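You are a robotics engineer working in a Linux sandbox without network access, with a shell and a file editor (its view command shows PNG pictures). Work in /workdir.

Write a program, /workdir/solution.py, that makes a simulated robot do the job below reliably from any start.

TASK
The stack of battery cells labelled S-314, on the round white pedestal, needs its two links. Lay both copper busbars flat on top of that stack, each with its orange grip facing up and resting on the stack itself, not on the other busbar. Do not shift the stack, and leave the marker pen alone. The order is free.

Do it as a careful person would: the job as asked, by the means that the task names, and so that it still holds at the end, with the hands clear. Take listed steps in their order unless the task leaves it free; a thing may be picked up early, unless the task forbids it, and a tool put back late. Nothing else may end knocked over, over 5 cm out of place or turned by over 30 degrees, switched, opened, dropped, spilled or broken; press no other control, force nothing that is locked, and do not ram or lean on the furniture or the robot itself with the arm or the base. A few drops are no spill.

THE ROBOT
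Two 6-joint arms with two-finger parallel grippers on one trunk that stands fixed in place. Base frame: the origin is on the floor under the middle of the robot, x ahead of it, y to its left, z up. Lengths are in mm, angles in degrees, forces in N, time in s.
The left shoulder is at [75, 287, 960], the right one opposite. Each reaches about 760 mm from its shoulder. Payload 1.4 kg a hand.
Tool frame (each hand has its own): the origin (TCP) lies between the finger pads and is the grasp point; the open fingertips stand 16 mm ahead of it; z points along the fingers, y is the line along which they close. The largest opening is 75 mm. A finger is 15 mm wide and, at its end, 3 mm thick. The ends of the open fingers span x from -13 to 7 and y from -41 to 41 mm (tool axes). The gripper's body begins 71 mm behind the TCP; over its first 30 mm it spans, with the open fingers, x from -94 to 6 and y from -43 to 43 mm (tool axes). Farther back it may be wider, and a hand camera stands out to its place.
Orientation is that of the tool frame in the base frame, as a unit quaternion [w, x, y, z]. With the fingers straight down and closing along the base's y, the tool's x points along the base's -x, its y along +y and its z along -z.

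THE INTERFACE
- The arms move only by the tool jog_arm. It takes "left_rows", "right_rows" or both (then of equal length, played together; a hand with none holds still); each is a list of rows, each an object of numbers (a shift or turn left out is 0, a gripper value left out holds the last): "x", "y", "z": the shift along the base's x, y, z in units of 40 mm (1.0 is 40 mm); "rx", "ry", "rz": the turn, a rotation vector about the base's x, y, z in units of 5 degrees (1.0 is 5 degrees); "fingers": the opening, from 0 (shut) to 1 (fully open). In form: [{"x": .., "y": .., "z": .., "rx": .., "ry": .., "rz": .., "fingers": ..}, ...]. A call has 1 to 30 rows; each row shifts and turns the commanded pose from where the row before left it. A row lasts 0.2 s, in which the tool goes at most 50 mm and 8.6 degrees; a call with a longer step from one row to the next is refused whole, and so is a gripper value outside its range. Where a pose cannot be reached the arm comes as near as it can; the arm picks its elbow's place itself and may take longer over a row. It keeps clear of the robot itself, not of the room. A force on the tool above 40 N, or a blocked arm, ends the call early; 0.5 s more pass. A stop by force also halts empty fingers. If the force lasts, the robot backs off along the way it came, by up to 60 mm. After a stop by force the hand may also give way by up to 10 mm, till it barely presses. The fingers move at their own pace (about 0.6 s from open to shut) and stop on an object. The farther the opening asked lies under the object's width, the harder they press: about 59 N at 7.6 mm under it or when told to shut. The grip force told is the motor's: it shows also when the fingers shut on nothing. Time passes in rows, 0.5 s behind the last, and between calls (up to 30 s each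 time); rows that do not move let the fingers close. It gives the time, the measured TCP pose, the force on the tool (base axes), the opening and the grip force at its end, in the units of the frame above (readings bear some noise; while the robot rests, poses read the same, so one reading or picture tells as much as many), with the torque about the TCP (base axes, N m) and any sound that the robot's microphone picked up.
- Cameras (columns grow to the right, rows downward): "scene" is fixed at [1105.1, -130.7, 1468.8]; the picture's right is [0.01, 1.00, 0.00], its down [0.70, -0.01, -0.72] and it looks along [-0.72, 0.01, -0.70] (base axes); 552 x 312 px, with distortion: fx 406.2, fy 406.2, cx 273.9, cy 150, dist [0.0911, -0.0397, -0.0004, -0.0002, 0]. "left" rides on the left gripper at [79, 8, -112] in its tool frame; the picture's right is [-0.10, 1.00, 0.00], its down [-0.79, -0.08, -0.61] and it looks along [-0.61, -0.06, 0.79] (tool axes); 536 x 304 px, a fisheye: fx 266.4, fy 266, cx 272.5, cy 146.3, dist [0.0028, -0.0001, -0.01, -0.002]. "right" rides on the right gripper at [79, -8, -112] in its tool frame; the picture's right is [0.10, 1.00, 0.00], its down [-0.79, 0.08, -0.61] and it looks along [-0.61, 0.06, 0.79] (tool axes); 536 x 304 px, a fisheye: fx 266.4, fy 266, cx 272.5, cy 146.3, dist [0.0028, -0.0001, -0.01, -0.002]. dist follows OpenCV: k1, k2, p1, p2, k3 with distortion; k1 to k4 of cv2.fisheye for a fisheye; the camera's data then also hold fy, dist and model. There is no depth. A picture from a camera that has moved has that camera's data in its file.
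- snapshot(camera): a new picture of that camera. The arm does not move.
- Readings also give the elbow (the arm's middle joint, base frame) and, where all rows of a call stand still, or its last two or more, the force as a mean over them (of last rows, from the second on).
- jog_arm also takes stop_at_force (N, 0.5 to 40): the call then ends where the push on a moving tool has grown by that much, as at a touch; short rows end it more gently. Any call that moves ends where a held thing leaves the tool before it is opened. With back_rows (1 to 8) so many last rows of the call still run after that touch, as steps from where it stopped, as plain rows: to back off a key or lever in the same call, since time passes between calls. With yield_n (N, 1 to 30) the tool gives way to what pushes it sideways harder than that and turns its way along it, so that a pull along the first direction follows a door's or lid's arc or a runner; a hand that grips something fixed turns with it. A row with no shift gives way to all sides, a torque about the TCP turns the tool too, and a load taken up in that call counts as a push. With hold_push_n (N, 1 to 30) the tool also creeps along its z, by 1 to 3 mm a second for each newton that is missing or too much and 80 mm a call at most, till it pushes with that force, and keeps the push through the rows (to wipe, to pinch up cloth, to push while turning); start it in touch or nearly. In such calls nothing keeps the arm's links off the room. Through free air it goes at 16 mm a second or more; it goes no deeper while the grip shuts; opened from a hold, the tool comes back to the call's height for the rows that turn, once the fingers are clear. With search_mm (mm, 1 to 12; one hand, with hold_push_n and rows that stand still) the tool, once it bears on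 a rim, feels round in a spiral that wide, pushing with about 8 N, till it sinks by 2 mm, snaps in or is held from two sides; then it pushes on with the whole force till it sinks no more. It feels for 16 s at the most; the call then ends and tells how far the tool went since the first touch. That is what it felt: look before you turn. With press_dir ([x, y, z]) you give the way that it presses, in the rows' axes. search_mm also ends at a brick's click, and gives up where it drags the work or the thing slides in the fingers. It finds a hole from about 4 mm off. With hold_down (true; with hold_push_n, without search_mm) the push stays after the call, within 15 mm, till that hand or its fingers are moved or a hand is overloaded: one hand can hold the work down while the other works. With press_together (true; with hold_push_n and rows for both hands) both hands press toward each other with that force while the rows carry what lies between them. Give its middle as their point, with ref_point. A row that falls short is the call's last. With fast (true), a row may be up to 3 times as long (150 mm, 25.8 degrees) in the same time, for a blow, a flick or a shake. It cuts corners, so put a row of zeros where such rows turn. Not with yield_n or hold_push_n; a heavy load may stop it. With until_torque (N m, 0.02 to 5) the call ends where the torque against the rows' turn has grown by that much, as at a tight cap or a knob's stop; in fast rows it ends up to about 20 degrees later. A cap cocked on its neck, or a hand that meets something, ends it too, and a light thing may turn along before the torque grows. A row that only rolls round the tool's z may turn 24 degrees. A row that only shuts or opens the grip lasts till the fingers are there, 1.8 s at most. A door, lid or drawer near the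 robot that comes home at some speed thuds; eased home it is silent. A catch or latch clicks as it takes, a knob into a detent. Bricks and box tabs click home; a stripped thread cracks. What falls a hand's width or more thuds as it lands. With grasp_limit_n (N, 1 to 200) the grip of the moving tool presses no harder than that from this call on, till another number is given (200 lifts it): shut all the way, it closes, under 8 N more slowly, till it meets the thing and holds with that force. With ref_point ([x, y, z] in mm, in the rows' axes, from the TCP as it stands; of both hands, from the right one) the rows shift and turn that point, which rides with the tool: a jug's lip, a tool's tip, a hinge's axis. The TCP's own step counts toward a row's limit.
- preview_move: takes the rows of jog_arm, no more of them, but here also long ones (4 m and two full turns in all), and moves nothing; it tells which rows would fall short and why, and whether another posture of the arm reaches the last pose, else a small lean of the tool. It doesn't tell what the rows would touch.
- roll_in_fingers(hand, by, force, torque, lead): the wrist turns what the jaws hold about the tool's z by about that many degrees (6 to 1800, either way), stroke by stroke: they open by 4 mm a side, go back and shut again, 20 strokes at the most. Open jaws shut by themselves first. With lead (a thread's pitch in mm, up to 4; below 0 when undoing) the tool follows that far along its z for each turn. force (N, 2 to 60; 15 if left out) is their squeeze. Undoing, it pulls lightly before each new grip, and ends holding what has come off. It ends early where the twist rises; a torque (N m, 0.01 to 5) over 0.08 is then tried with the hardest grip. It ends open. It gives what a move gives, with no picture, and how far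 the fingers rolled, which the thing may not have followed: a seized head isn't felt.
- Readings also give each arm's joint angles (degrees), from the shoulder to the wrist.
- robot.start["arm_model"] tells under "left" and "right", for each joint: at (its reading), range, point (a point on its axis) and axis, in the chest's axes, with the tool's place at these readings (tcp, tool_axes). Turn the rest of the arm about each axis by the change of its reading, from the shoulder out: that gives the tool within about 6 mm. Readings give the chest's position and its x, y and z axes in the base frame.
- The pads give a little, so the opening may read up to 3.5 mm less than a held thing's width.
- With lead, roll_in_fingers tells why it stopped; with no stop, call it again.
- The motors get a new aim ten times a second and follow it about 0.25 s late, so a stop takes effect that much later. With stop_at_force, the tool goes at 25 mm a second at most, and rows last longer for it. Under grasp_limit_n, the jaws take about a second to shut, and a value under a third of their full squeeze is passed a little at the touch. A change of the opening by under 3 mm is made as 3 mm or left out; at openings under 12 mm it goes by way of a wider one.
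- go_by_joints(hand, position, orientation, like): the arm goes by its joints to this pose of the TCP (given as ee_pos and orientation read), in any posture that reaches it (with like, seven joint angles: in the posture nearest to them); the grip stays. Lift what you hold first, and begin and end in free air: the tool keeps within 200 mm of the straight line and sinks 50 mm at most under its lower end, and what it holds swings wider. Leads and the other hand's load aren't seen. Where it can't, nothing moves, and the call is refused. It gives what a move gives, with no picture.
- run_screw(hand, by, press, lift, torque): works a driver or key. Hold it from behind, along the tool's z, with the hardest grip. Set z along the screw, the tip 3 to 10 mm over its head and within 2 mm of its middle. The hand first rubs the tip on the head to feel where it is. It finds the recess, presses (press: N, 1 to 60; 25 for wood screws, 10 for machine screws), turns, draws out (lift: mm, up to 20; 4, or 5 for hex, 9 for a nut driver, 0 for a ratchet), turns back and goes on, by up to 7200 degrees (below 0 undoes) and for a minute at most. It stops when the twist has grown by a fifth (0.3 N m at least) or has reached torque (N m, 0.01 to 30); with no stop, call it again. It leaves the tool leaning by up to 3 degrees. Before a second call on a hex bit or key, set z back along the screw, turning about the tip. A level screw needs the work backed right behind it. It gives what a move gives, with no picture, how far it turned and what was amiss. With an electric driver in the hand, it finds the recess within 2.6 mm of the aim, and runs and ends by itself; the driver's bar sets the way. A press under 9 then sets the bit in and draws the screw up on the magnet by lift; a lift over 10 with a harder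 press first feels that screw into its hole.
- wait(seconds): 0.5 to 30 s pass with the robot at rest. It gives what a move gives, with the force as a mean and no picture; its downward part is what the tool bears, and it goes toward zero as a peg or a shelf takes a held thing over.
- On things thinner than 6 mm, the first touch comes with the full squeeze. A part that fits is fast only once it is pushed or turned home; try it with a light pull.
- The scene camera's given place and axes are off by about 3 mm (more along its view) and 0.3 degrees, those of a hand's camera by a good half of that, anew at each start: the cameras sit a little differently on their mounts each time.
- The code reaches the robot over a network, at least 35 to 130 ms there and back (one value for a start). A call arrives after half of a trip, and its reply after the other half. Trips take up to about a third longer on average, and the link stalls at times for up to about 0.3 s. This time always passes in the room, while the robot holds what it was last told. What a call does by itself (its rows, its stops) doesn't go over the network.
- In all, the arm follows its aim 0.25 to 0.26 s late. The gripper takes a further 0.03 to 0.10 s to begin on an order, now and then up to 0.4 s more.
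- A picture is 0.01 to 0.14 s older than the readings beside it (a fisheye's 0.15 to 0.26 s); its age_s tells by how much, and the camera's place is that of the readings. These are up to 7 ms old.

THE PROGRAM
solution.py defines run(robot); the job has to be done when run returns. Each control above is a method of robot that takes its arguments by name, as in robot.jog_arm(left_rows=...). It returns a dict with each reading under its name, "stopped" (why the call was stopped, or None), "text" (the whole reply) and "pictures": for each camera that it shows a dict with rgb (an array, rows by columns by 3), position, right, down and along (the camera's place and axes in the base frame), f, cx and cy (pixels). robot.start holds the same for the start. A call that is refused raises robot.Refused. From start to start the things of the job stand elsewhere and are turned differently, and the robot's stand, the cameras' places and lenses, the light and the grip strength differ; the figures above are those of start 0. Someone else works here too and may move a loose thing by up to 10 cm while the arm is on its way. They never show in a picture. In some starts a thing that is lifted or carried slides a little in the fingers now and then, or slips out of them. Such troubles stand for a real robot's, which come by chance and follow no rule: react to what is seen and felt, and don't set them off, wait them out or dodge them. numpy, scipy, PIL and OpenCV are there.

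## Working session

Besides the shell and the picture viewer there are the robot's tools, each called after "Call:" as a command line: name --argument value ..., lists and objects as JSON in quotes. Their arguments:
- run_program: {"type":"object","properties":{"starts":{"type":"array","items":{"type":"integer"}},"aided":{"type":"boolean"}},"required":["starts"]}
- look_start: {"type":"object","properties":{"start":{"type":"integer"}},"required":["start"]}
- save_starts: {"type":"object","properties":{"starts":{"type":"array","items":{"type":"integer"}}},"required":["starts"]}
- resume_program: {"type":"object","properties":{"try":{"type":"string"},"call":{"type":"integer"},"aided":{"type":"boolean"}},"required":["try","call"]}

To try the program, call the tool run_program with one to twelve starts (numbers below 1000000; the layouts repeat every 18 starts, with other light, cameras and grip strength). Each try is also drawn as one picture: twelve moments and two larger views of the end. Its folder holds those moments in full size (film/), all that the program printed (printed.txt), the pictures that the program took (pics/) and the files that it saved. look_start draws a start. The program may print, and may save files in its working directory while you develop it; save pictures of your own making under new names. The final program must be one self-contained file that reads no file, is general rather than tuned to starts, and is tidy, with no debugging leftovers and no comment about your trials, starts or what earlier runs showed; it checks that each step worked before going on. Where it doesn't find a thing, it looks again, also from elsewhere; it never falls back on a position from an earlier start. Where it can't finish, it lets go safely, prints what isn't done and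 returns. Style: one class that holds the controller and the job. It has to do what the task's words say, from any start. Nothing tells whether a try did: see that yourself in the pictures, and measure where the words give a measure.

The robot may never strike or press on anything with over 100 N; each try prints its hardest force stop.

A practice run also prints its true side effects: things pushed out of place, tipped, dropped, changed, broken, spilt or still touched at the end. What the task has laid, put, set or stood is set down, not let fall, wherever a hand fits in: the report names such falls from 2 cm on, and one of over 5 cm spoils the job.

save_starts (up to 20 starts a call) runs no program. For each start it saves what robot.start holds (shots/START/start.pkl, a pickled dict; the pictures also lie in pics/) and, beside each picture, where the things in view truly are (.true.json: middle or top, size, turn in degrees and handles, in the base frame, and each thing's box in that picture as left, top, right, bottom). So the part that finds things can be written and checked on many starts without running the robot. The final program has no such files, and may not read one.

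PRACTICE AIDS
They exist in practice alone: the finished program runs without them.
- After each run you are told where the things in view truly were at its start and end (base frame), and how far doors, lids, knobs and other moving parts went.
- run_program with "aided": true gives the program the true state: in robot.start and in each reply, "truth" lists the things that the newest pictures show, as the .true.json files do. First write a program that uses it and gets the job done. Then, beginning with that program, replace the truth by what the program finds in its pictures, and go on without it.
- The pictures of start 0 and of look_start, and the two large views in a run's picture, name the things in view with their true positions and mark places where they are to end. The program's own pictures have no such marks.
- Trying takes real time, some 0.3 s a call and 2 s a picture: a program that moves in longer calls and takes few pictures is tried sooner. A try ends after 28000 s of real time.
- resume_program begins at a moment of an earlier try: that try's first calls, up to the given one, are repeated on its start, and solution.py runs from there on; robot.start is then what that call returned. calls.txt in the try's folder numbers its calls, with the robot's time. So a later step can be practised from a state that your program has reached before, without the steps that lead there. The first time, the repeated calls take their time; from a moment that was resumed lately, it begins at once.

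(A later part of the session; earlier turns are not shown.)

```bash
cd /workdir; cat src/2_vision.py
```

```text
def make_view(picture):
    """A picture with its camera model and a map of how orange each pixel is."""
    u, _, vt = np.linalg.svd(np.array([picture["right"], picture["down"], picture["along"]], float))
    rgb = np.ascontiguousarray(picture["rgb"])[..., :3]
    light = rgb.astype(np.float32)
    grey = light.mean(2)
    neutral = light[(grey > np.median(grey)) & (light.max(2) < 250)]
    if len(neutral) > 100:
        light /= np.median(neutral / neutral.mean(1, keepdims=True), 0)
    level = np.percentile(grey, 85)
    r, g, b = np.log(light + 0.06 * level).transpose(2, 0, 1)
    return Record(
        rgb=rgb, grey=grey, level=level, covered=np.zeros(grey.shape, bool),
        orange=np.minimum(r - b, 3 * np.minimum(r - g, g - b)), blue=b - r,
        position=np.array(picture["position"], float), axes=u @ vt,
        K=np.array([[picture["f"], 0, picture["cx"]], [0, picture.get("fy", picture["f"]), picture["cy"]], [0, 0, 1.0]]),
        dist=np.array(picture.get("dist", np.zeros(5)), float), fisheye=picture.get("model") == "fisheye")


def project(view, points):
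    """Pixels of points; those the lens cannot see land far outside the picture."""
    x, y, z = np.moveaxis((points - view.position) @ view.axes.T, -1, 0)
    k, radius = view.dist, np.hypot(x, y) + 1e-9
    angle = np.arctan2(radius, z)
    if view.fisheye:
        s = angle ** 2
        gain = angle * (1 + s * (k[0] + s * (k[1] + s * (k[2] + s * k[3])))) / radius
        u, v = x * gain, y * gain
    else:
        x, y = x / np.maximum(z, 1e-6), y / np.maximum(z, 1e-6)
        s = x * x + y * y
        gain = 1 + s * (k[0] + s * (k[1] + s * k[4]))
        u = x * gain + 2 * k[2] * x * y + k[3] * (s + 2 * x * x)
        v = y * gain + 2 * k[3] * x * y + k[2] * (s + 2 * y * y)
    pixels = np.stack([u * view.K[0, 0] + view.K[0, 2], v * view.K[1, 1] + view.K[1, 2]], -1)
    return np.where((angle < (1.35 if view.fisheye else 0.85))[..., None], pixels, -1e4)


def in_picture(view, pixels, border=0.0):
    height, width = view.grey.shape
    return np.all((pixels >= border) & (pixels <= np.array([width, height]) - 1 - border), -1)


def rays(view, pixels):
    undistort = cv2.fisheye.undistortPoints if view.fisheye else cv2.undistortPoints
    flat = undistort(np.asarray(pixels, float).reshape(-1, 1, 2), view.K, view.dist).reshape(-1, 2)
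    d = np.c_[flat, np.ones(len(flat))] @ view.axes
    return d / np.linalg.norm(d, axis=1, keepdims=True)


def on_plane(view, pixels, z):
    """Where the rays of these pixels meet the level plane z."""
    d = rays(view, pixels)
    return view.position + d * ((z - view.position[2]) / np.minimum(d[:, 2], -1e-3))[:, None]


def sample(view, image, points):
    """The image's values at a 2-D array of points, and which of them are in view."""
    pixels = project(view, points).astype(np.float32)
    values = cv2.remap(image.astype(np.float32), pixels, None, cv2.INTER_LINEAR, borderMode=cv2.BORDER_REPLICATE)
    return values, in_picture(view, pixels)


def is_hidden(view, point):
    covered, in_view = sample(view, view.covered, point[None, None])
    return covered.item() > 0 or not in_view.item()


def level_grid(centre, half, cell, z):
    steps = np.arange(-half, half + cell / 2, cell)
    x, y = np.meshgrid(centre[0] + steps, centre[1] + steps)
    return np.stack([x, y, np.full_like(x, z)], -1)


def outline_mask(view, points):
    """The pixels that the convex hull of these points covers."""
    mask = np.zeros(view.grey.shape, np.uint8)
    pixels = project(view, points)
    pixels = pixels[pixels[:, 0] > -1e3]
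    if len(pixels) > 2:
        cv2.fillConvexPoly(mask, cv2.convexHull(np.round(pixels).astype(np.int32)), 1)
    return mask > 0


def grow(mask, pixels):
    return cv2.dilate(mask.astype(np.uint8), np.ones((2 * pixels + 1,) * 2)) > 0


def minimise(residuals, x, steps, rounds):
    """Damped Gauss-Newton with finite differences; gives the solution and its cost."""
    r, damping = residuals(x), 1e-3
    for _ in range(rounds):
        J = np.stack([residuals(x + d) - r for d in np.diag(steps)], 1)
        H, g = J.T @ J, J.T @ r
        for _ in range(5):
            move = -np.linalg.solve(H + np.diag(damping * np.diag(H) + 1e-9), g)
            trial = residuals(x + move * steps)
            if trial @ trial < r @ r:
                x, r, damping = x + move * steps, trial, damping / 5
                break
            damping *= 8
        else:
            break
        if np.abs(move).max() < 0.2:
            break
    return x, float(r @ r)


def find_pedestal(view):
    """The middle of the pedestal: edges vote for it at the radii of its circles."""
    cell = 4.0
    grid = level_grid((700.0, 0.0), 700.0, cell, PEDESTAL_Z)
    image, seen = sample(view, np.log(view.grey + 10), grid)
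    image = cv2.GaussianBlur(image, (0, 0), 1.2)
    gx, gy = cv2.Sobel(image, cv2.CV_32F, 1, 0), cv2.Sobel(image, cv2.CV_32F, 0, 1)
    strength = np.hypot(gx, gy) * cv2.erode(seen.astype(np.uint8), np.ones((7, 7)))
    rows, cols = np.nonzero(strength > 0.12)
    normal = np.c_[gx[rows, cols], gy[rows, cols]] / strength[rows, cols, None]
    score = np.ones_like(image)
    for radius, signs in zip(PEDESTAL_RINGS, ((1,), (-1,), (1, -1))):
        votes = np.zeros_like(image)
        for sign in signs:
            at = np.round(np.c_[cols, rows] + sign * normal * radius / cell).astype(int)
            at = at[np.all((at >= 0) & (at < len(image)), 1)]
            np.add.at(votes, (at[:, 1], at[:, 0]), 1)
        score *= cv2.GaussianBlur(votes, (0, 0), 2.0) + 0.2
    best = np.unravel_index(np.argmax(score), score.shape)
    return grid[best] if score[best] > 5 else None


def stack_pattern(u, v, soft):
    """Brightness (0 to 1) of the stack's top: terminals, links and vents on black."""
    def patch(cu, cv, half_u, half_v):
        return 0.5 - 0.5 * np.tanh(np.maximum(np.abs(u - cu) - half_u, np.abs(v - cv) - half_v) / soft)
    patches = [(0, cv, 10.5, 6) for cv in (-40.5, -13.5, 13.5, 40.5)]
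    patches += [(-55.5, -27, 11, 23), (-55.5, 27, 11, 23), (55.5, 0, 11, 23), (55.5, -40.5, 11, 9.5), (55.5, 40.5, 11, 9.5)]
    return np.max([patch(*p) for p in patches], 0)


def stack_image(view):
    """Brightness for matching the stack's top, and the pixels that nothing covers."""
    return np.minimum(view.rgb.min(2), 0.8 * view.level).astype(np.float32), ~grow(view.orange > 0.3, 1) & ~view.covered


def fit_stack(view, p, yaw):
    """Refine the stack's place and turn; the result's score is a correlation."""
    image, uncovered = stack_image(view)
    u, v = np.meshgrid(np.arange(-70, 70.1, 2.0), np.arange(-50, 50.1, 2.0))
    flat = np.stack([u, v, 0 * u], -1)
    origin = np.array([p[0], p[1], STACK_Z])

    def points(x):
        return origin + [x[0], x[1], 0] + flat @ turn("Z", yaw + x[2]).T

    def normalised(a):
        a = a - a.mean()
        return a / (np.linalg.norm(a) + 1e-9)

    x, cost = np.zeros(3), 2.0
    for blur, soft in ((1.5, 4.0), (0.6, 2.0)):
        free, seen = sample(view, uncovered, points(x))
        use = seen & (free > 0.5)
        if use.mean() < 0.3:
            return None
        smooth, wanted = cv2.GaussianBlur(image, (0, 0), blur), normalised(stack_pattern(u, v, soft)[use])
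        x, cost = minimise(lambda x: normalised(sample(view, smooth, points(x))[0][use]) - wanted, x, np.full(3, 0.4), 12)
    return Record(p=np.array([p[0] + x[0], p[1] + x[1], STACK_Z]), yaw=wrap(yaw + x[2]), score=1 - cost / 2)


def find_stack(view, centre, radius):
    """Search a level picture of the top's height for the stack's pattern."""
    cell, half = 4.0, 22
    grid = level_grid(centre, radius + half * cell, cell, STACK_Z)
    image, uncovered = stack_image(view)
    image, seen = sample(view, cv2.GaussianBlur(image, (0, 0), 0.8), grid)
    seen = (seen & (sample(view, uncovered, grid)[0] > 0.5)).astype(np.float32)
    image = image / view.level * seen
    inner = grid[half:-half, half:-half]
    allowed = np.linalg.norm(inner[..., :2] - centre[:2], axis=-1) <= radius
    offsets = level_grid((0.0, 0.0), half * cell, cell, 0.0)
    found = []
    for yaw in range(0, 360, 6):
        u, v, _ = np.moveaxis(offsets @ turn("Z", yaw), -1, 0)
        inside = ((np.abs(u) < 72) & (np.abs(v) < 52)).astype(np.float32)
        pattern = stack_pattern(u, v, 3.5).astype(np.float32) * inside
        n, a, aa, b, bb, ab = (cv2.matchTemplate(i, k, cv2.TM_CCORR) for i, k in (
            (seen, inside), (image, inside), (image ** 2, inside), (seen, pattern), (seen, pattern ** 2), (image, pattern)))
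        n = np.maximum(n, 1)
        score = (ab - a * b / n) / np.sqrt(np.maximum((aa - a * a / n) * (bb - b * b / n), 0) + 1)
        score *= allowed * np.clip(n / inside.sum() / 0.6, 0, 1)
        best = np.unravel_index(np.argmax(score), score.shape)
        found.append((score[best], yaw, inner[best]))
    fits = [fit_stack(view, p, yaw) for _, yaw, p in sorted(found, key=lambda f: -f[0])[:5]]
    return max((f for f in fits if f is not None and f.score > 0.7), key=lambda f: f.score, default=None)


def stack_mask(view, stack):
    return outline_mask(view, stack.p + box(*STACK_HALF, PEDESTAL_Z - STACK_Z, 3) @ turn("Z", stack.yaw).T)


def find_pen(view, pedestal, stack):
    """A box round the marker pen: from its blue cap to where its blue end shows or may be hidden."""
    hidden = grow(stack_mask(view, stack), 3) | view.covered
    blue = cv2.GaussianBlur(view.blue, (0, 0), 0.7) * ~hidden
    count, labels = cv2.connectedComponents((blue > 0.4).astype(np.uint8))
    blobs = [on_plane(view, np.argwhere(labels == i)[:, ::-1], PEDESTAL_Z + PEN_HEIGHT / 2) for i in range(1, count)]
    blobs = [b for b in blobs if len(b) >= 12 and np.linalg.norm(b.mean(0) - pedestal) < PEDESTAL_RADIUS - 25]
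    if not blobs:
        return None
    blob = max(blobs, key=len)
    cap, top = blob.mean(0), PEDESTAL_Z + PEN_HEIGHT
    along, aside = bearing(np.linalg.svd(blob - cap, full_matrices=False)[2][0]), np.arange(-20, 21, 2)
    yaws = along + np.array([aside, aside + 180])
    ends = (cap + np.arange(90, 121, 2.0)[:, None, None] * direction(yaws.ravel()))
    values, in_view = sample(view, np.where(hidden, 0.2, blue), ends)
    score = np.where(in_view, values, 0.2).max(0).reshape(2, -1) - 0.002 * np.abs(aside)
    if np.ptp(score.max(1)) < 0.06:
        return Record(cap=cap, p=cap, yaw=along, half=(115.0, 14.0), top=top)
    yaw = yaws.flat[score.argmax()]
    return Record(cap=cap, p=cap + 45 * direction(yaw), yaw=yaw, half=(70.0, 11.0), top=top)


PLATE_SHAPE = box(*BAR_HALF, 0, TAB_HEIGHT)
GRIP_SHAPE = np.vstack([box(*GRIP_HALF - (0, 1.2), 0, BAR_HEIGHT - 1.5), box(*GRIP_HALF - (1.2, 0), 0, BAR_HEIGHT - 1.5),
                        box(*GRIP_HALF - 2.5, 0, BAR_HEIGHT)])


def bar_mask(view, bar):
    return outline_mask(view, bar.p + PLATE_SHAPE @ bar.R.T) | outline_mask(view, bar.p + GRIP_SHAPE @ bar.R.T)


def fit_bar(view, p, R, slack, hidden, others=()):
    """Fit a busbar's outline to the orange pixels, starting from the pose p, R.

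    slack tells how far each of three shifts and three turns (base axes) may
    be expected to go; zero holds it.  Pixels in hidden count only if orange,
    those of the other busbars not at all.
    """
    slack = np.asarray(slack, float)
    free = slack > 0
    size = view.K[0, 0] / np.linalg.norm(p - view.position)
    region = outline_mask(view, p + box(66, 34, -14, 28) @ R.T)
    for other in others:
        region &= ~grow(bar_mask(view, other), int(np.ceil(2 * size)))
    core = view.orange[region & (view.orange > 0.6)]
    if len(core) < 60 * size ** 2:
        return None
    strength = np.percentile(core, 70)
    ahead = (p - view.position) / np.linalg.norm(p - view.position)
    side = np.cross(ahead, view.axes[1])
    side /= np.linalg.norm(side)
    facing = np.array([side, np.cross(ahead, side), ahead])
    grip_shows = abs(ahead @ R[:, 0]) < 0.8         # seen from an end, the tab mirrors the grip's colour

    def flatten(vectors):
        c = vectors @ facing.T
        return (c[:, :2] / c[:, 2:] * view.K[0, 0]).astype(np.float32)

    def pose(x):
        full = np.zeros(6)
        full[free] = x
        return p + full[:3], from_rotation_vector(full[3:]) @ R

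    def cover(corners, soft):
        hull = cv2.convexHull(flatten(corners - view.position))[:, 0]
        edge = np.roll(hull, -1, 0) - hull
        normal = edge[:, ::-1] * np.float32([1, -1]) / (np.linalg.norm(edge, axis=1, keepdims=True) + 1e-9)
        return 0.5 - 0.5 * np.tanh((normal @ spots.T - (normal * hull).sum(1)[:, None]).max(0) / soft)

    def differences(x, soft):
        at, axes = pose(x)
        grip = cover(at + GRIP_SHAPE @ axes.T, soft)
        whole = np.maximum(grip, cover(at + PLATE_SHAPE @ axes.T, soft))
        return np.r_[(whole - is_bar) * counts, (grip - is_grip) * counts * grip_shows]

    x = np.zeros(free.sum())
    for soft in (max(4 * size, 2.0), max(1.5 * size, 1.2), 0.8):
        stride = max(1, int(soft / 1.5), int(size / 1.2))
        rows, cols = (stride * i for i in np.nonzero(region[::stride, ::stride]))
        spots = flatten(rays(view, np.c_[cols, rows]))
        value = view.orange[rows, cols] / strength
        is_bar, is_grip = np.clip((value - 0.08) / 0.2, 0, 1), np.clip((value - 0.5) / 0.3, 0, 1)
        counts = 1.0 - (hidden[rows, cols] & (is_bar < 0.5))
        prior = 2.0 * np.sqrt(size) / stride / slack[free]
        x, cost = minimise(lambda x: np.r_[differences(x, soft), prior * x], x, np.full(len(x), 0.2), 10)
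    at, axes = pose(x)
    area = is_bar.sum() + is_grip.sum()
    whole_area = len(rows) and (cover(at + PLATE_SHAPE @ axes.T, soft) * counts).sum() * stride ** 2
    full_area = cv2.contourArea(cv2.convexHull(flatten(at + PLATE_SHAPE @ axes.T - view.position)))
    return Record(p=at, R=axes, yaw=float(bearing(axes[:, 0])), misfit=cost / max(area, 1.0),
                  seen=whole_area / max(full_area, 1.0))


def margin_on_stack(stack, points):
    """How far inside the edge of the stack's top these points lie."""
    return -box_distance(points, stack.p, stack.yaw, STACK_HALF, np.inf)


def locate_bar(view, p, R, slack, hidden, others=()):
    """Fit a busbar that is expected near the pose p, R, also from the orange patches next to it."""
    middle = p + R[:, 2] * BAR_HEIGHT / 2
    distance = np.linalg.norm(middle - view.position)
    orange = view.orange > 0.8
    for other in others:
        orange &= ~grow(bar_mask(view, other), 1)
    _, _, stats, centres = cv2.connectedComponentsWithStats(orange.astype(np.uint8))
    centres = centres[1:][stats[1:, cv2.CC_STAT_AREA] > 150 * (view.K[0, 0] / distance) ** 2]
    shifts = []
    if len(centres):
        seen_at = view.position + distance * rays(view, centres) if slack[2] else on_plane(view, centres, middle[2])
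        shifts = sorted((s for s in seen_at - middle if np.linalg.norm(s) < 2.5 * slack[0]), key=np.linalg.norm)[:2]
    best = None
    for shift in shifts + [np.zeros(3)]:
        bar = fit_bar(view, p + shift, R, slack, hidden, others)
        if bar and np.linalg.norm(bar.p - p) < 2.5 * slack[0] and bar.misfit < (best.misfit if best else 0.5):
            best = bar
        if best and best.misfit < 0.15:
            break
    return best


def find_bars(view, pedestal, stack):
    """The busbars on the stack and on the pedestal: orange pixels vote for a pose, which is then fitted."""
    probes = np.array([(x, y, 7, 1.0) for x in (-18, -6, 6, 18) for y in (-9, 0, 9)]
                      + [(x, y, 2, 1.0) for x in (-40, -30, 30, 40) for y in (-7, 7)]
                      + [(x, y, 7, -0.5) for x in (-36, -12, 12, 36) for y in (-22, 22)])
    top = outline_mask(view, stack.p + box(*STACK_HALF - 4, 0, 0) @ turn("Z", stack.yaw).T)
    hidden = {STACK_Z: view.covered, PEDESTAL_Z: stack_mask(view, stack) | view.covered}
    unexplained = np.clip(cv2.GaussianBlur(view.orange, (0, 0), 0.6) / 0.7, 0, 1.3) * ~view.covered

    def vote(z):
        image = unexplained * (top if z == STACK_Z else ~top)
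        pixels = np.argwhere(image > 0.9)[:, ::-1]
        spots = on_plane(view, pixels, z + 7) if len(pixels) else np.zeros((0, 3))
        spots[:, 2] = z
        spots = spots[np.linalg.norm((spots - pedestal)[:, :2], axis=1) < PEDESTAL_RADIUS]
        spots, best = spots[::len(spots) // 500 + 1], None
        for R in turn("Z", np.arange(0, 180, 15.0)) if len(spots) else ():
            score = sample(view, image, spots[:, None] + probes[:, :3] @ R.T)[0] @ probes[:, 3]
            if score.max() > (best.score if best else 6):
                best = Record(score=score.max(), p=spots[score.argmax()], R=R)
        return best

    def fit(bar, others):
        return fit_bar(view, bar.p, bar.R, (30, 30, 0, 0, 0, 60), hidden[bar.p[2]], others)

    bars = []
    for z in (STACK_Z,) * 2 + (PEDESTAL_Z,) * 4:
        seed = vote(z) if len(bars) < 2 else None
        if seed:
            bar = fit(seed, bars) or seed
            unexplained[grow(bar_mask(view, bar), 2)] = 0
            if bar is not seed and np.linalg.norm((bar.p - pedestal)[:2]) < PEDESTAL_RADIUS:
                bars.append(bar)
    for i in (0, 1, 0) if len(bars) == 2 else ():
        bars[i] = fit(bars[i], [bars[1 - i]]) or bars[i]
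    return [bar for bar in bars if bar.misfit < 0.5]
```

```bash
cd /workdir; cat src/3_plan.py
```

```text
BAR_OUTLINE = np.array([(x, y, 0.0) for x in np.linspace(-1, 1, 7) * BAR_HALF[0] for y in (-BAR_HALF[1], BAR_HALF[1])])


def hand_outline(opening):
    """Points that outline the fingers, body, wrist and camera, in the tool frame."""
    gap = opening / 2
    sections = (((7, -13), gap + 3, 16), ((7, -16), gap + 10, -15), ((7, -20), gap + 24, -50),
                ((6, -44, -94), 45, -71), ((6, -44, -94), 50, -120), ((-9, -79), 35, -190),
                ((50, 91), 22, -100), ((50, 91), 22, -124))
    return np.array([(x, side * y, z) for xs, y, z in sections for x in xs for side in (-1, 0, 1)], float)


def combinations(*options):
    return [grid.ravel() for grid in np.meshgrid(*(np.asarray(o, float) for o in options))]


def lack(value, wanted):
    """The square of what a value lacks."""
    return np.maximum(wanted - value, 0) ** 2


def same_place(a, b):
    return np.linalg.norm(a.p - b.p) < 7 and abs(wrap(a.yaw - b.yaw, 180)) < 7


def obstacles(world, but=None):
    things = [Record(p=world.stack.p, yaw=world.stack.yaw, half=STACK_HALF, top=TERMINAL_Z),
              Record(p=world.pedestal + HOUSING.offset, **vars(HOUSING))]
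    things += [Record(p=b.p, yaw=b.yaw, half=BAR_HALF, top=b.p[2] + BAR_HEIGHT) for b in world.bars if b is not but]
    return things + ([world.pen] if world.pen else [])


def clearance(points, things, level=False):
    """The least distance of each set of points from the things; with level, as seen from above."""
    distances = [box_distance(points, t.p, t.yaw, t.half, np.inf if level else t.top).min(-1) for t in things]
    return np.min(distances, 0) if things else np.full(points.shape[:-2], np.inf)


def strain(hand, p, R):
    """What tool poses cost the arm: infinite where it cannot take them."""
    q, stretch = inverse_kinematics(hand, p, R)
    possible = (stretch <= LONGEST_STRETCH) & np.all((q >= JOINT_LOW) & (q <= JOINT_HIGH), -1)
    return np.where(possible, (q[..., 4] ** 2 + q[..., 5] ** 2) / 700, np.inf), stretch


def within_reach(hand, p, R):
    """Lean the hand a few degrees farther forward about its fingertips, till the arm reaches."""
    leant = from_rotation_vector(np.outer(np.arange(7), direction(bearing(R[:, 2]) - 90))) @ R
    places = p + (R - leant) @ FINGERTIP
    i = np.argmin(np.maximum(inverse_kinematics(hand, places, leant)[1], LONGEST_STRETCH - 3))
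    return places[i], leant[i]


def drawn_back(hand, p, R):
    """This pose, or the nearest one toward the shoulder that the arm takes with ease."""
    places = p - np.arange(0, 150, 5.0)[:, None] * direction(bearing(p - FOOT[hand]))
    return places[np.argmin(np.maximum(inverse_kinematics(hand, places, R[None])[1], LONGEST_STRETCH - 15))], R


def grasp_poses(bar_p, heading, tilt, by_ends):
    """Tool poses with the fingertips on the tabs (by the ends) or beside the busbar."""
    R = lean(heading, tilt)
    return bar_p + by_ends * TAB_HEIGHT * UP - R @ FINGERTIP, R


def grasp_cost(hand, p, R, by_ends, things):
    effort, stretch = strain(hand, p, R)
    room = clearance(carried(hand_outline(OPENING[by_ends]), p, R), things)
    return np.where(room > -2, effort + 0.025 * lack(470, stretch) + 0.05 * lack(room, 25), np.inf)


def plan_grasp(world, bar, hand, by_ends):
    """The best way for this hand to take the busbar by the ends of its grip, or by its sides."""
    tilts = (20, 32, 45, PEDESTAL_TILT) if bar.p[2] < STACK_Z else (45, 55) + LAYING_TILTS
    flip, skew, tilt, back = combinations((0, 180), (0, -12, 12), tilts, (0,) if by_ends else (0, 14, 24, 34))
    heading = bar.yaw + flip + 90 * by_ends + skew
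    p, R = grasp_poses(bar.p - back[:, None] * direction(heading), heading, tilt, by_ends)
    cost = grasp_cost(hand, p, R, by_ends, obstacles(world, bar))
    cost += 2.5 * np.abs(skew) + 0.012 * back ** 2 + 0.015 * lack(tilt, 45) + (8 * (tilt > 45) if bar.p[2] < STACK_Z else 0)
    cost += strain(hand, p - 50 * direction(heading) + 45 * UP, R)[0] / 4
    i = np.argmin(cost)
    return Record(cost=cost[i], bar=bar, hand=hand, by_ends=by_ends, heading=heading[i], p=p[i], R=R[i],
                  bar_R=turn("Z", bar.yaw + flip[i]))


def nominal_hold(hand):
    """A busbar in the fingers as a grasp by the ends leaves it: its y points ahead."""
    p, R = grasp_poses(np.zeros(3), 90.0, 45.0, True)
    return Record(hand=hand, by_ends=True, p=-p @ R, R=R.T)


def settling(bar_R):
    """How a busbar that stands on an edge shifts when it is let go: its centre of mass sinks straight down."""
    return TAB_HEIGHT * bar_R[..., 2] * (1, 1, 0) - (np.abs(bar_R[..., 2, :2]) @ BAR_HALF)[..., None] * UP


def release_poses(hold, place, yaw, tilt):
    """Tool poses that set the held busbar down; it stands on an edge unless tilt is that of the grasp."""
    tipped = tilt - tilt_of(hold.R)
    angles = (yaw, tipped, 0) if hold.by_ends else (yaw, 0, -tipped)
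    bar_R = turn("ZXY", np.stack(np.broadcast_arrays(*angles), -1))
    R = bar_R @ hold.R.T
    return place - settling(bar_R) - R @ hold.p, R


def seating(stack, place, yaw):
    """How well busbars lie at these places: the leeway of each way to lie flat, and inside the top's edge.

    The ways are between the rows of terminals, along one row, and with just one end up on a row.
    """
    u = np.abs((place - stack.p) @ direction(stack.yaw))
    along, across = np.abs(direction(yaw - stack.yaw)[..., :2] * BAR_HALF).T
    inner, outer = TERMINAL_ROW
    ways = (inner - u - along - across, np.minimum(u - inner, outer - u),
            np.min([u + along - across - inner, u - along - across + inner, inner - u - 10], 0))
    return np.array(ways), margin_on_stack(stack, carried(BAR_OUTLINE, place, turn("Z", yaw))).min(-1)


def is_laid(world, bar):
    """Whether this busbar lies flat on the stack's top, and off the other one."""
    if bar.p[2] != STACK_Z or bar.misfit > 0.35:
        return False
    sight_line = bar.p - world.view.position
    places = bar.p + np.outer(np.array([CELL_Z, TERMINAL_Z, STACK_Z]) - STACK_Z, sight_line / sight_line[2])
    ways, margin = seating(world.stack, places, np.full(3, bar.yaw))
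    others = [t for t in obstacles(world, bar)[2:] if t.top > TERMINAL_Z]
    return (np.any((ways.diagonal() > -3) & (margin > -10))
            and clearance(carried(BAR_OUTLINE, bar.p, bar.R), others, level=True) > -1)


def bearing_height(stack, place, yaw):
    """The height at which the near edge of a busbar meets the stack's top."""
    edge = place + BAR_OUTLINE[::2] @ turn("Z", yaw).T
    u = np.abs((edge - stack.p) @ direction(stack.yaw))
    return TERMINAL_Z if np.any((u > TERMINAL_ROW[0]) & (u < TERMINAL_ROW[1])) else CELL_Z


def plan_slot(world, hold, offset):
    """Where on the stack the held busbar goes; a first one leaves room for the second on its near side.

    offset is by how much the arm's readings differ there from what the scene camera shows.
    """
    stack, laid = world.stack, [t for t in obstacles(world)[2:] if t.top > TERMINAL_Z]
    across, pitch = bearing(stack.p - FOOT[hold.hand]) - 90, 2.5
    grid = np.meshgrid(across + wrap(stack.yaw - across, 5) + np.arange(-45, 46, 5), np.arange(-65, 50, pitch),
                       np.arange(-36, 37, 4), indexing="ij")
    yaw, ahead, aside = (values.ravel() for values in grid)
    place = stack.p + ahead[:, None] * direction(yaw + 90) + aside[:, None] * direction(yaw)
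    ways, margin = seating(stack, place, yaw)
    gap = clearance(carried(BAR_OUTLINE, place, turn("Z", yaw)), laid, level=True)
    footing = (0.4 * lack(ways, 8) + [[0], [1], [6]]).min(0) + 0.06 * lack(margin, 14) + 0.15 * lack(gap, 16)
    footing += 0.001 * (ahead ** 2 + aside ** 2)
    usable = np.flatnonzero((margin > -10) & (gap > 3) & (footing < footing.min() + 60))
    cost, tilts = np.full(len(yaw), np.inf), np.zeros(len(yaw))
    for tilt in LAYING_TILTS if len(usable) else ():
        effort, stretch = strain(hold.hand, *release_poses(hold, place[usable] + offset.p, yaw[usable] + offset.yaw, tilt))
        points = carried(hand_outline(60.0), *release_poses(hold, place[usable], yaw[usable], tilt))
        total = footing[usable] + effort + 0.015 * lack(485, stretch) + 0.02 * lack(24, abs(tilt - tilt_of(hold.R)))
        total += 0.1 * lack(clearance(points[:, -12:], obstacles(world)[:1]), 32) + 0.2 * lack(clearance(points, laid), 8)
        better = total < cost[usable]
        cost[usable[better]], tilts[usable[better]] = total[better], tilt
    if not laid:
        cost = cost.reshape(grid[0].shape)
        line_best, second = cost.min(2), np.full(cost.shape[:2], 200.0)
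        for lines in range(13, 36):
            squeeze = 0.15 * lack(lines * pitch - 2 * BAR_HALF[1], 16)
            second[:, lines:] = np.minimum(second[:, lines:], line_best[:, :-lines] + squeeze)
        cost = (cost + second[..., None]).ravel()
    i = np.argmin(cost)
    return Record(cost=cost[i], p=np.r_[place[i, :2], bearing_height(stack, place[i], yaw[i])], yaw=yaw[i], tilt=tilts[i])


def plan_spot(world, hold, layer, near):
    """A free place in view on the pedestal from which the laying hand can take the held busbar by its ends."""
    steps = np.arange(-300, 301, 20)
    x, y, yaw = combinations(steps, steps, np.arange(0, 360, 12))
    place, tilt = world.pedestal + np.c_[x, y, 0 * x], min(tilt_of(hold.R), PEDESTAL_TILT)
    cost = strain(hold.hand, *release_poses(hold, place, yaw, tilt))[0] + 0.01 * lack(PEDESTAL_RADIUS - np.hypot(x, y), 110)
    keep = np.isfinite(cost) & (np.hypot(x, y) < PEDESTAL_RADIUS - 60)
    if not keep.any():
        return Record(cost=np.inf)
    place, yaw, things = place[keep], yaw[keep], obstacles(world)
    cost = grasp_cost(hold.hand, *release_poses(hold, place, yaw, tilt), hold.by_ends, things) + cost[keep] / 2
    cost += np.min([grasp_cost(layer, *grasp_poses(place, yaw + side, 45.0, True), True, things) for side in (-90, 90)], 0)
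    room = clearance(carried(BAR_OUTLINE, place, turn("Z", yaw)), things, level=True)
    cost += np.where(room > 15, 0.02 * lack(room, 65), np.inf)
    around = carried(BAR_OUTLINE * (1.4, 2.6, 1), place, turn("Z", yaw))
    behind_stack, in_view = sample(world.view, stack_mask(world.view, world.stack), around)
    cost += 40 * np.maximum(behind_stack, ~in_view).mean(1)
    cost += 0.02 * np.linalg.norm(place - near, axis=1) + 0.02 * np.linalg.norm(place - world.stack.p, axis=1)
    i = np.argmin(cost)
    return Record(cost=cost[i], p=place[i], yaw=yaw[i], tilt=tilt)


def route(start, goal, outline, things, headroom, lowest):
    """Poses from start to goal: straight as seen from above, and as low as clears the things on the way."""
    (p0, R0), (p1, R1) = start, goal
    spin = rotation_vector(R1 @ R0.T)
    count = int(max(np.linalg.norm((p1 - p0)[:2]) / 20, np.linalg.norm(spin) / 5)) + 2
    part = np.linspace(0, 1, count)[:, None]
    p, R = p0 + part * (p1 - p0), from_rotation_vector(part * spin) @ R0
    points = carried(outline, 0 * p, R)
    ground = np.full(points.shape[:-1], PEDESTAL_Z)
    for t in things:
        near = box_distance(points + p[:, None], t.p, t.yaw, t.half, np.inf) < 22
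        ground[near] = np.maximum(ground[near], t.top)
    height = np.maximum((ground + headroom - points[..., 2]).max(1), lowest)
    height[[0, -1]] = np.maximum(height, p[:, 2])[[0, -1]]
    apart = np.abs(np.arange(count)[:, None] - np.arange(count))
    p[:, 2] = (height - 22 * np.maximum(apart - 1, 0)).max(1)
    return list(zip(p, R))
```

```bash
cd /workdir; cat src/4_job.py
```

```text
class Setback(Exception):
    """A step did not go as planned; the job looks again and goes on from there."""


class BusbarJob:
    """The controller of the two arms, and the job that they do."""

    def __init__(self, robot):
        self.robot, self.state = robot, robot.start
        self.aim = {hand: self.pose(hand) for hand in HANDS}        # the commanded poses
        self.sense = {hand: np.zeros(6) for hand in HANDS}          # the way each joint last went
        self.resting = set()
        self.world = Record(view=None, pedestal=None, stack=None, pen=None, bars=[])
        self.hold = None                                            # the busbar in hand, in the tool frame
        self.layer = None                                           # the hand that works on the stack
        self.offset = {hand: Record(p=np.zeros(3), yaw=0.0, measured=False) for hand in HANDS}  # see plan_slot
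        self.failed_grasps = []

    # Moving

    def pose(self, hand):
        w, x, y, z = self.state[hand + "_orientation"]
        return np.array(self.state[hand + "_ee_pos"], float), Rotation.from_quat([x, y, z, w]).as_matrix()

    def width(self, hand):
        return self.state[hand + "_gripper_width"]

    @staticmethod
    def dead_band(q):
        """How far each joint stays behind its aim, held by its friction."""
        return np.array([0.2, max(0.5, 0.3 + 0.85 * np.sin(np.radians(q[1]))), 0.5, 0.5, 0.3, 0.3])

    def command(self, hand, aims, opening=None):
        """Lead the commanded pose through these aims, and let the arm settle."""
        rows, last = [], self.aim[hand]
        for aim in aims:
            row = np.r_[(aim[0] - last[0]) / 40, rotation_vector(aim[1] @ last[1].T) / 5]
            pieces = int(max(np.linalg.norm(row[:3]) / 1.2, np.linalg.norm(row[3:]) / 1.65)) + 1
            rows += [dict(zip(("x", "y", "z", "rx", "ry", "rz"), (row / pieces).tolist())) for _ in range(pieces)]
            last = aim
        rows.append({"x": 0.0})
        if opening is not None:
            rows[0]["fingers"] = float(opening / FULL_OPENING)
        self.resting.discard(hand)
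        for first in range(0, len(rows), 30):
            self.state = self.robot.jog_arm(**{hand + "_rows": rows[first:first + 30]}, grasp_limit_n=GRIP_FORCE)
            if self.state["stopped"]:
                self.aim[hand], self.sense[hand] = self.pose(hand), np.zeros(6)
                raise Setback(self.state["stopped"])
        self.aim[hand] = last

    def move(self, hand, poses, step, opening=None):
        """Go through these poses by step a row, aiming ahead by each joint's dead band."""
        p, R = self.pose(hand)
        q, sense, aims = inverse_kinematics(hand, p, R)[0], self.sense[hand], []
        for goal_p, goal_R in poses:
            shift, spin = goal_p - p, rotation_vector(goal_R @ R.T)
            count = int(max(np.linalg.norm(shift) / step, np.linalg.norm(spin) / 6.0)) + 1
            for part in np.arange(1, count + 1) / count:
                before, q = q, inverse_kinematics(hand, p + part * shift, from_rotation_vector(part * spin) @ R)[0]
                q = np.clip(q, JOINT_LOW, JOINT_HIGH)
                sense = np.clip(sense + (q - before) / 0.15, -1, 1)
                aims.append(forward_kinematics(hand, q + sense * self.dead_band(q)))
            p, R = goal_p, goal_R
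        self.sense[hand] = sense
        self.command(hand, aims, opening)

    def lift(self, hand, height):
        p, R = self.pose(hand)
        self.move(hand, [(p + height * UP, R)], step=9.0)

    def travel(self, hand, p, R, opening=None, by_way_of=None):
        """Go to a pose in free air: an empty hand high above everything, a loaded one just clear of it."""
        outline, things, headroom, lowest = hand_outline(FULL_OPENING), [], HEADROOM, CRUISE_Z
        loaded = self.hold is not None and self.hold.hand == hand
        if loaded:
            outline = np.vstack([outline, carried(BAR_OUTLINE, self.hold.p, self.hold.R)])
            things, headroom, lowest = obstacles(self.world), HEADROOM + self.hold.sag, PEDESTAL_Z
        poses = [self.pose(hand)]
        for goal in filter(None, (by_way_of, (p, R))):
            poses += route(poses[-1], goal, outline, things, headroom, lowest)
        self.move(hand, poses[1:] + [(p, R)], step=22.0 if loaded else 35.0, opening=opening)
        reached = forward_kinematics(hand, inverse_kinematics(hand, p, R)[0])[0]
        if np.linalg.norm(self.pose(hand)[0] - reached) > 25:
            raise Setback(f"the {hand} hand did not get where it was sent")

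    def rest(self):
        """Put the hands away in front of their shoulders."""
        for hand in HANDS:
            if hand not in self.resting:
                self.travel(hand, FOOT[hand] + (230.0, 0.0, 70.0), lean(0.0, 20.0))
                self.resting.add(hand)

    def touch_down(self, hand, p, R, start, step=4.0, steps=2):
        """Lower the hand from start above this pose till it no longer follows for so many steps; then ease the push."""
        heights = []
        for above in np.arange(start, -30, -step):
            self.move(hand, [(p + above * UP, R)], step=8.0)
            heights.append(self.pose(hand)[0][2])
            if len(heights) > steps and heights[-1 - steps] - heights[-1] < 0.35 * step * steps:
                self.command(hand, [self.pose(hand)])
                self.sense[hand] = np.zeros(6)
                return
        raise Setback("the hand met nothing where it was to touch down")

    # Looking

    def look(self, camera):
        """A new view, with the pixels marked that a working hand covers."""
        view = make_view(self.robot.snapshot(camera=camera)["pictures"][camera])
        if camera in HANDS:
            view.covered = view.grey < 0.3 * view.level
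            return view
        for hand in set(HANDS) - self.resting:
            outline = hand_outline(FULL_OPENING)
            if self.hold is not None and self.hold.hand == hand:
                outline = np.vstack([outline, carried(BAR_OUTLINE * (1.2, 1.8, 1), self.hold.p, self.hold.R)])
            view.covered |= grow(outline_mask(view, carried(outline, *self.pose(hand))), 5)
        return view

    def search(self, finder, name):
        """Look again with the scene camera, then from several places with each hand's, till the finder has a result."""
        found = finder(self.look("scene"))
        for hand in ("right", "left"):
            for swing in (25.0, 45.0, 5.0):
                if found is None:
                    heading = -np.sign(FOOT[hand][1]) * swing
                    self.travel(hand, FOOT[hand] + 400 * direction(heading) + 45 * UP, lean(heading, 12.0), FULL_OPENING)
                    found = finder(self.aligned(self.look(hand)))
            self.rest()
        if found is None:
            raise Setback(f"{name} was not found")
        return found

    def aligned(self, view):
        """A hand camera's view, turned so that it shows the stack or the pedestal where that is known to be."""
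        world, seen, known = self.world, None, None
        view.covered[:] = False
        if world.stack is not None:
            stack = find_stack(view, world.stack.p, 90)
            seen, known = stack and stack.p, world.stack.p
        elif world.pedestal is not None:
            seen, known = find_pedestal(view), world.pedestal
        if seen is not None:
            seen, known = ((v - view.position) / np.linalg.norm(v - view.position) for v in (seen, known))
            view.axes = view.axes @ Rotation.from_rotvec(np.cross(seen, known)).as_matrix().T
        return view

    def survey(self):
        """Find everything anew, with the arms out of the way."""
        def stack_in(view):
            return find_stack(view, world.pedestal, PEDESTAL_RADIUS - 25)

        def loose_bar_in(view):
            bars = find_bars(view, world.pedestal, world.stack)
            return next((bar for bar in bars if bar.p[2] < STACK_Z and bar.seen > 0.5), None)

        world = self.world
        self.rest()
        world.view, world.stack, world.bars = self.look("scene"), None, []
        if world.pedestal is None:
            world.pedestal = find_pedestal(world.view)
        if world.pedestal is None:
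            world.pedestal = self.search(find_pedestal, "the pedestal")
        world.stack = stack_in(world.view) or self.search(stack_in, "the stack")
        world.pen = find_pen(world.view, world.pedestal, world.stack) or world.pen
        world.bars = [bar for bar in find_bars(world.view, world.pedestal, world.stack) if bar.seen > 0.4]
        if len(world.bars) < 2 and all(bar.p[2] == STACK_Z for bar in world.bars):
            world.bars.append(self.search(loose_bar_in, "a busbar"))

    def moved_since_survey(self):
        """Take in what the scene camera shows around a working hand; tell whether something lies elsewhere now."""
        world, view = self.world, self.look("scene")
        stack = fit_stack(view, world.stack.p, world.stack.yaw)
        if stack is None or stack.score < 0.75:
            stack = find_stack(view, world.stack.p, 130)
        moved = bool(stack) and stack.score > 0.8 and not same_place(stack, world.stack)
        if moved:
            world.stack = stack
        pen = find_pen(view, world.pedestal, world.stack)
        if pen and world.pen and not is_hidden(view, world.pen.cap) and np.linalg.norm(pen.cap - world.pen.cap) > 20:
            world.pen, moved = pen, True
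        found = [bar for bar in find_bars(view, world.pedestal, world.stack) if bar.misfit < 0.3 and bar.seen > 0.7]
        new = [bar for bar in found if not any(same_place(bar, old) for old in world.bars)]
        for old in list(world.bars):
            if new and not is_hidden(view, old.p) and not any(same_place(bar, old) for bar in found):
                world.bars = [bar for bar in world.bars if bar is not old] + [new.pop()]
                moved = True
        return moved

    def laid(self):
        return [bar for bar in self.world.bars if is_laid(self.world, bar)]

    # Taking a busbar

    def choose_grasp(self):
        """The easiest grasp on any busbar left; one that needs no setting down in between comes first."""
        world, laid = self.world, self.laid()
        loose = [bar for bar in world.bars if not any(bar is other for other in laid)]
        trial = Record(**{**vars(world), "bars": laid})
        costs = {hand: plan_slot(trial, nominal_hold(hand), self.offset[hand]).cost - 10 * (hand == self.layer)
                 for hand in HANDS}
        self.layer = min(costs, key=costs.get)
        if costs[self.layer] > CROWDED and laid:
            loose = laid
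        loose = [bar for bar in loose if bar.p[2] == STACK_Z] or loose
        grasps = [plan_grasp(world, bar, hand, by_ends) for bar in loose for hand in HANDS for by_ends in (True, False)]
        for grasp in grasps:
            grasp.cost += 14 * (grasp.hand != self.layer or not grasp.by_ends)
            grasp.cost += 20 * sum(old.hand == grasp.hand and old.by_ends == grasp.by_ends
                                   and same_place(old.bar, grasp.bar) for old in self.failed_grasps)
        grasp = min(grasps, key=lambda grasp: grasp.cost)
        if not np.isfinite(grasp.cost):
            raise Setback("no hand can reach the busbar")
        return grasp

    def sight(self, grasp, expected, slack):
        """The busbar to be grasped as the hand camera shows it, in the frame of the arm's readings."""
        view, twist = self.look(grasp.hand), expected.R @ grasp.bar_R.T
        others = [Record(p=expected.p + twist @ (bar.p - grasp.bar.p), R=twist @ bar.R)
                  for bar in self.world.bars if bar is not grasp.bar]
        bar = locate_bar(view, expected.p, expected.R, (slack,) * 3 + (4, 4, 8), view.covered, others)
        if bar is None or np.linalg.norm(rotation_vector(bar.R @ grasp.bar_R.T)) > 20:
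            raise Setback("the busbar is not where it was seen")
        return bar

    def approach(self, grasp):
        """Guide the open fingers round the grip by the hand camera; gives the busbar as last seen.

        On the stack the camera ends up below the top, so there it looks from higher up and the last way is felt.
        """
        hand, ahead, wanted = grasp.hand, direction(grasp.heading), grasp.p - grasp.bar.p
        too_low = max(12 - (wanted + grasp.R @ HAND_CAMERA)[2], 0)
        self.travel(hand, grasp.p - 50 * ahead + (45 + too_low) * UP, grasp.R, OPENING[grasp.by_ends])
        if self.moved_since_survey():
            raise Setback("something has been moved")
        bar = self.sight(grasp, Record(p=grasp.bar.p, R=grasp.bar_R), 20)
        for touching in (False, True) * 3:
            p, twist = self.pose(hand)[0], bar.R @ grasp.bar_R.T
            stand_off = -2 * ahead if touching else (22 + too_low) * UP - 8 * ahead
            goal = within_reach(hand, p + wanted + stand_off - (p - bar.p) @ twist, twist @ grasp.R)
            if touching:
                self.touch_down(hand, *goal, start=10.0 if too_low else 3.0, step=3.5, steps=1)
            else:
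                self.move(hand, [goal], step=10.0)
            shift = self.pose(hand)[0] - p
            bar.p = bar.p + shift - twist @ shift
            if not (touching and too_low):
                bar = self.sight(grasp, bar, 10)
            (p, R), twist = self.pose(hand), bar.R @ grasp.bar_R.T
            miss = ((p + R @ FINGERTIP - bar.p) @ twist - wanted - grasp.R @ FINGERTIP) @ turn("Z", grasp.heading)
            if touching and np.all(np.abs(miss) < ((6.5, 8, 7.5) if grasp.by_ends else (9, 8, 9.5))):
                return bar
        raise Setback("the fingers did not get round the grip")

    def take(self, grasp):
        """Grasp a busbar and lift it."""
        hand = grasp.hand
        self.failed_grasps.append(grasp)
        bar = self.approach(grasp)
        self.command(hand, [], opening=0.0)
        if abs(self.width(hand) - 2 * GRIP_HALF[0 if grasp.by_ends else 1]) > 7:
            raise Setback("the fingers did not close on the grip")
        self.failed_grasps.pop()
        p, R = self.pose(hand)
        twist = R.T @ turn("Z", bar.yaw) @ bar.R.T @ R      # the hand's true axes in those that are read
        self.hold = Record(hand=hand, by_ends=grasp.by_ends, width=self.width(hand), taken_at=(p, R), setbacks=0,
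                           p=twist @ ((bar.p - p) @ R * (1, 0, 1)), R=twist @ R.T @ bar.R,
                           twist=twist, sag=bar.p[2] - grasp.bar.p[2])
        if not self.offset[hand].measured:
            self.offset[hand].p = 0.7 * (bar.p - grasp.bar.p) * (1, 1, 0) + 5 * UP
        self.world.bars = [other for other in self.world.bars if other is not grasp.bar]
        self.lift(hand, HEADROOM)
        self.check_hold()

    def check_grip(self):
        if abs(self.width(self.hold.hand) - self.hold.width) > 8:
            raise Setback("the busbar has slipped")

    def check_hold(self):
        """Measure how the busbar sits in the fingers now."""
        self.check_grip()
        hold = self.hold
        view, (p, R) = self.look(hold.hand), self.pose(hold.hand)
        R = R @ hold.twist.T
        bar = locate_bar(view, p + R @ hold.p, R @ hold.R, (8, 8, 8, 10, 10, 10), view.covered)
        if bar:
            hold.p, hold.R = (bar.p - p) @ R, R.T @ bar.R

    # Setting it down

    def release_pose(self, target, above=0.0, level=False):
        """The arm's reading that has the held busbar at or above its target."""
        hold, offset = self.hold, self.offset[self.hold.hand]
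        place, yaw = target.p + (hold.sag + above) * UP, target.yaw
        if target.p[2] > PEDESTAL_Z:
            place, yaw = place + offset.p, yaw + offset.yaw
        return release_poses(hold, place, yaw, tilt_of(hold.R) if level else target.tilt)

    def hover(self, plan):
        """Carry the busbar, level as far as the arm allows, to above the place that plan gives; plan anew on changes."""
        hand = self.hold.hand
        for _ in range(3):
            target = plan()
            if not np.isfinite(target.cost):
                raise Setback("there is no place for the busbar within reach")
            p, R = self.release_pose(target, HEADROOM)
            level = drawn_back(hand, *self.release_pose(target, HEADROOM, level=True))
            self.travel(hand, p, R, by_way_of=level if np.linalg.norm(p - self.pose(hand)[0]) > 80 else None)
            before = self.hold.R
            self.check_hold()
            if not self.moved_since_survey() and np.linalg.norm(rotation_vector(self.hold.R @ before.T)) < 10:
                return target
        raise Setback("things do not stay where they were seen")

    def let_go(self):
        """Open the fingers on the busbar that has been set down, and lift them off it."""
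        hand, self.hold = self.hold.hand, None
        self.command(hand, [], opening=min(self.width(hand) + 18, FULL_OPENING))
        self.lift(hand, 30.0)

    def set_aside(self):
        """Set the busbar down on the pedestal, where the laying hand can take it by its ends."""
        hand = self.hold.hand
        spot = self.hover(lambda: plan_spot(self.world, self.hold, self.layer, self.pose(hand)[0]))
        self.touch_down(hand, *self.release_pose(spot), start=12.0)
        self.let_go()

    def put_back(self):
        """Set whatever the fingers hold down where it was taken, however it hangs in them."""
        hand, (p, R) = self.hold.hand, self.hold.taken_at
        self.lift(hand, 25.0)
        self.travel(hand, p + 60 * UP, R)
        self.touch_down(hand, p, R, start=48.0)
        self.let_go()

    def measure_held(self, slot):
        """Where the scene camera shows that the busbar, touching the stack, will come to lie."""
        view, (p, R), offset = self.look("scene"), self.pose(self.hold.hand), self.offset[self.hold.hand]
        bar = Record(p=p + R @ self.hold.p - offset.p, R=turn("Z", -offset.yaw) @ R @ self.hold.R)
        fingers, height = view.covered & (view.grey < 0.45 * view.level), slot.p[2]
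        for _ in range(2):
            origin = np.r_[bar.p[:2], height - settling(bar.R)[2]]
            bar = locate_bar(view, origin, bar.R, (14, 14, 0, 0, 0, 10), fingers, self.world.bars)
            if bar is None:
                raise Setback("the held busbar was not seen on the stack")
            place = bar.p + settling(bar.R)
            height = bearing_height(self.world.stack, place, bar.yaw)
        return Record(p=place, yaw=bar.yaw)

    def correct(self, slot, bar):
        """Take the held busbar's miss of its slot into the offset; gives how much it matters."""
        miss, turned = (bar.p - slot.p) * (1, 1, 0), wrap(bar.yaw - slot.yaw)
        offset = self.offset[self.hold.hand]
        offset.p, offset.yaw, offset.measured = offset.p - miss, offset.yaw - turned, True
        return np.hypot(miss @ direction(slot.yaw + 90), 0.7 * miss @ direction(slot.yaw)) + 0.5 * abs(turned)

    def lay(self):
        """Set the busbar on the stack, and let go once the scene camera shows it in its slot."""
        hand, offset, slot = self.hold.hand, self.offset[self.hold.hand], None
        for allowed in (3.5, 4.0, 4.5, 5.5, 7.0, 9.0):
            if slot is None or inverse_kinematics(hand, *self.release_pose(slot))[1] > LONGEST_STRETCH + 1:
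                slot = self.hover(lambda: plan_slot(self.world, self.hold, offset))
            self.move(hand, [self.release_pose(slot, 25.0)], step=10.0)
            p, R = self.release_pose(slot)
            self.touch_down(hand, p, R, start=12.0)
            self.check_grip()
            offset.p[2] += self.pose(hand)[0][2] - p[2]
            if self.correct(slot, self.measure_held(slot)) < allowed:
                return self.let_go()
            self.lift(hand, 25.0)
        raise Setback("the busbar did not come to its slot")

    # The job

    def recover(self, giving_up=False):
        """After a setback: put back a busbar that is held badly or keeps failing, and free the fingers."""
        hold = self.hold
        if hold is not None and self.width(hold.hand) > EMPTY_WIDTH:
            hold.setbacks += 1
            if giving_up or hold.setbacks > 1 or abs(self.width(hold.hand) - hold.width) > 8:
                self.put_back()
            return
        self.hold = None
        for hand in set(HANDS) - self.resting:
            if EMPTY_WIDTH < self.width(hand) < 55:
                self.command(hand, [], opening=self.width(hand) + 18)

    def step(self):
        """Do the next thing that is needed; gives True once both busbars are seen in place."""
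        if self.hold is None:
            self.survey()
            if len(self.laid()) == 2:
                return True
            self.take(self.choose_grasp())
        if self.hold.hand == self.layer and self.hold.by_ends:
            self.lay()
        else:
            self.set_aside()
        return False

    def give_up(self, reason):
        """Leave everything safe, and tell what is not done."""
        try:
            self.recover(giving_up=True)
            self.rest()
        except (Setback, self.robot.Refused) as setback:
            print(f"The hands could not be put away: {setback}.")
        print(f"Not done: {2 - len(self.laid())} of the two busbars not seen lying on the stack ({reason}).")

    def work(self):
        setbacks = []
        for _ in range(MOST_STEPS):
            try:
                if setbacks:
                    self.recover()
                if self.step():
                    print("Both busbars lie on the stack.")
                    return
                setbacks = []
            except (Setback, self.robot.Refused) as setback:
                print(f"Setback: {setback}.")
                setbacks.append(str(setback))
                if setbacks.count(setbacks[-1]) > 4:
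                    break
        self.give_up(setbacks[-1] if setbacks else "it took too many tries")


def run(robot):
    BusbarJob(robot).work()
```

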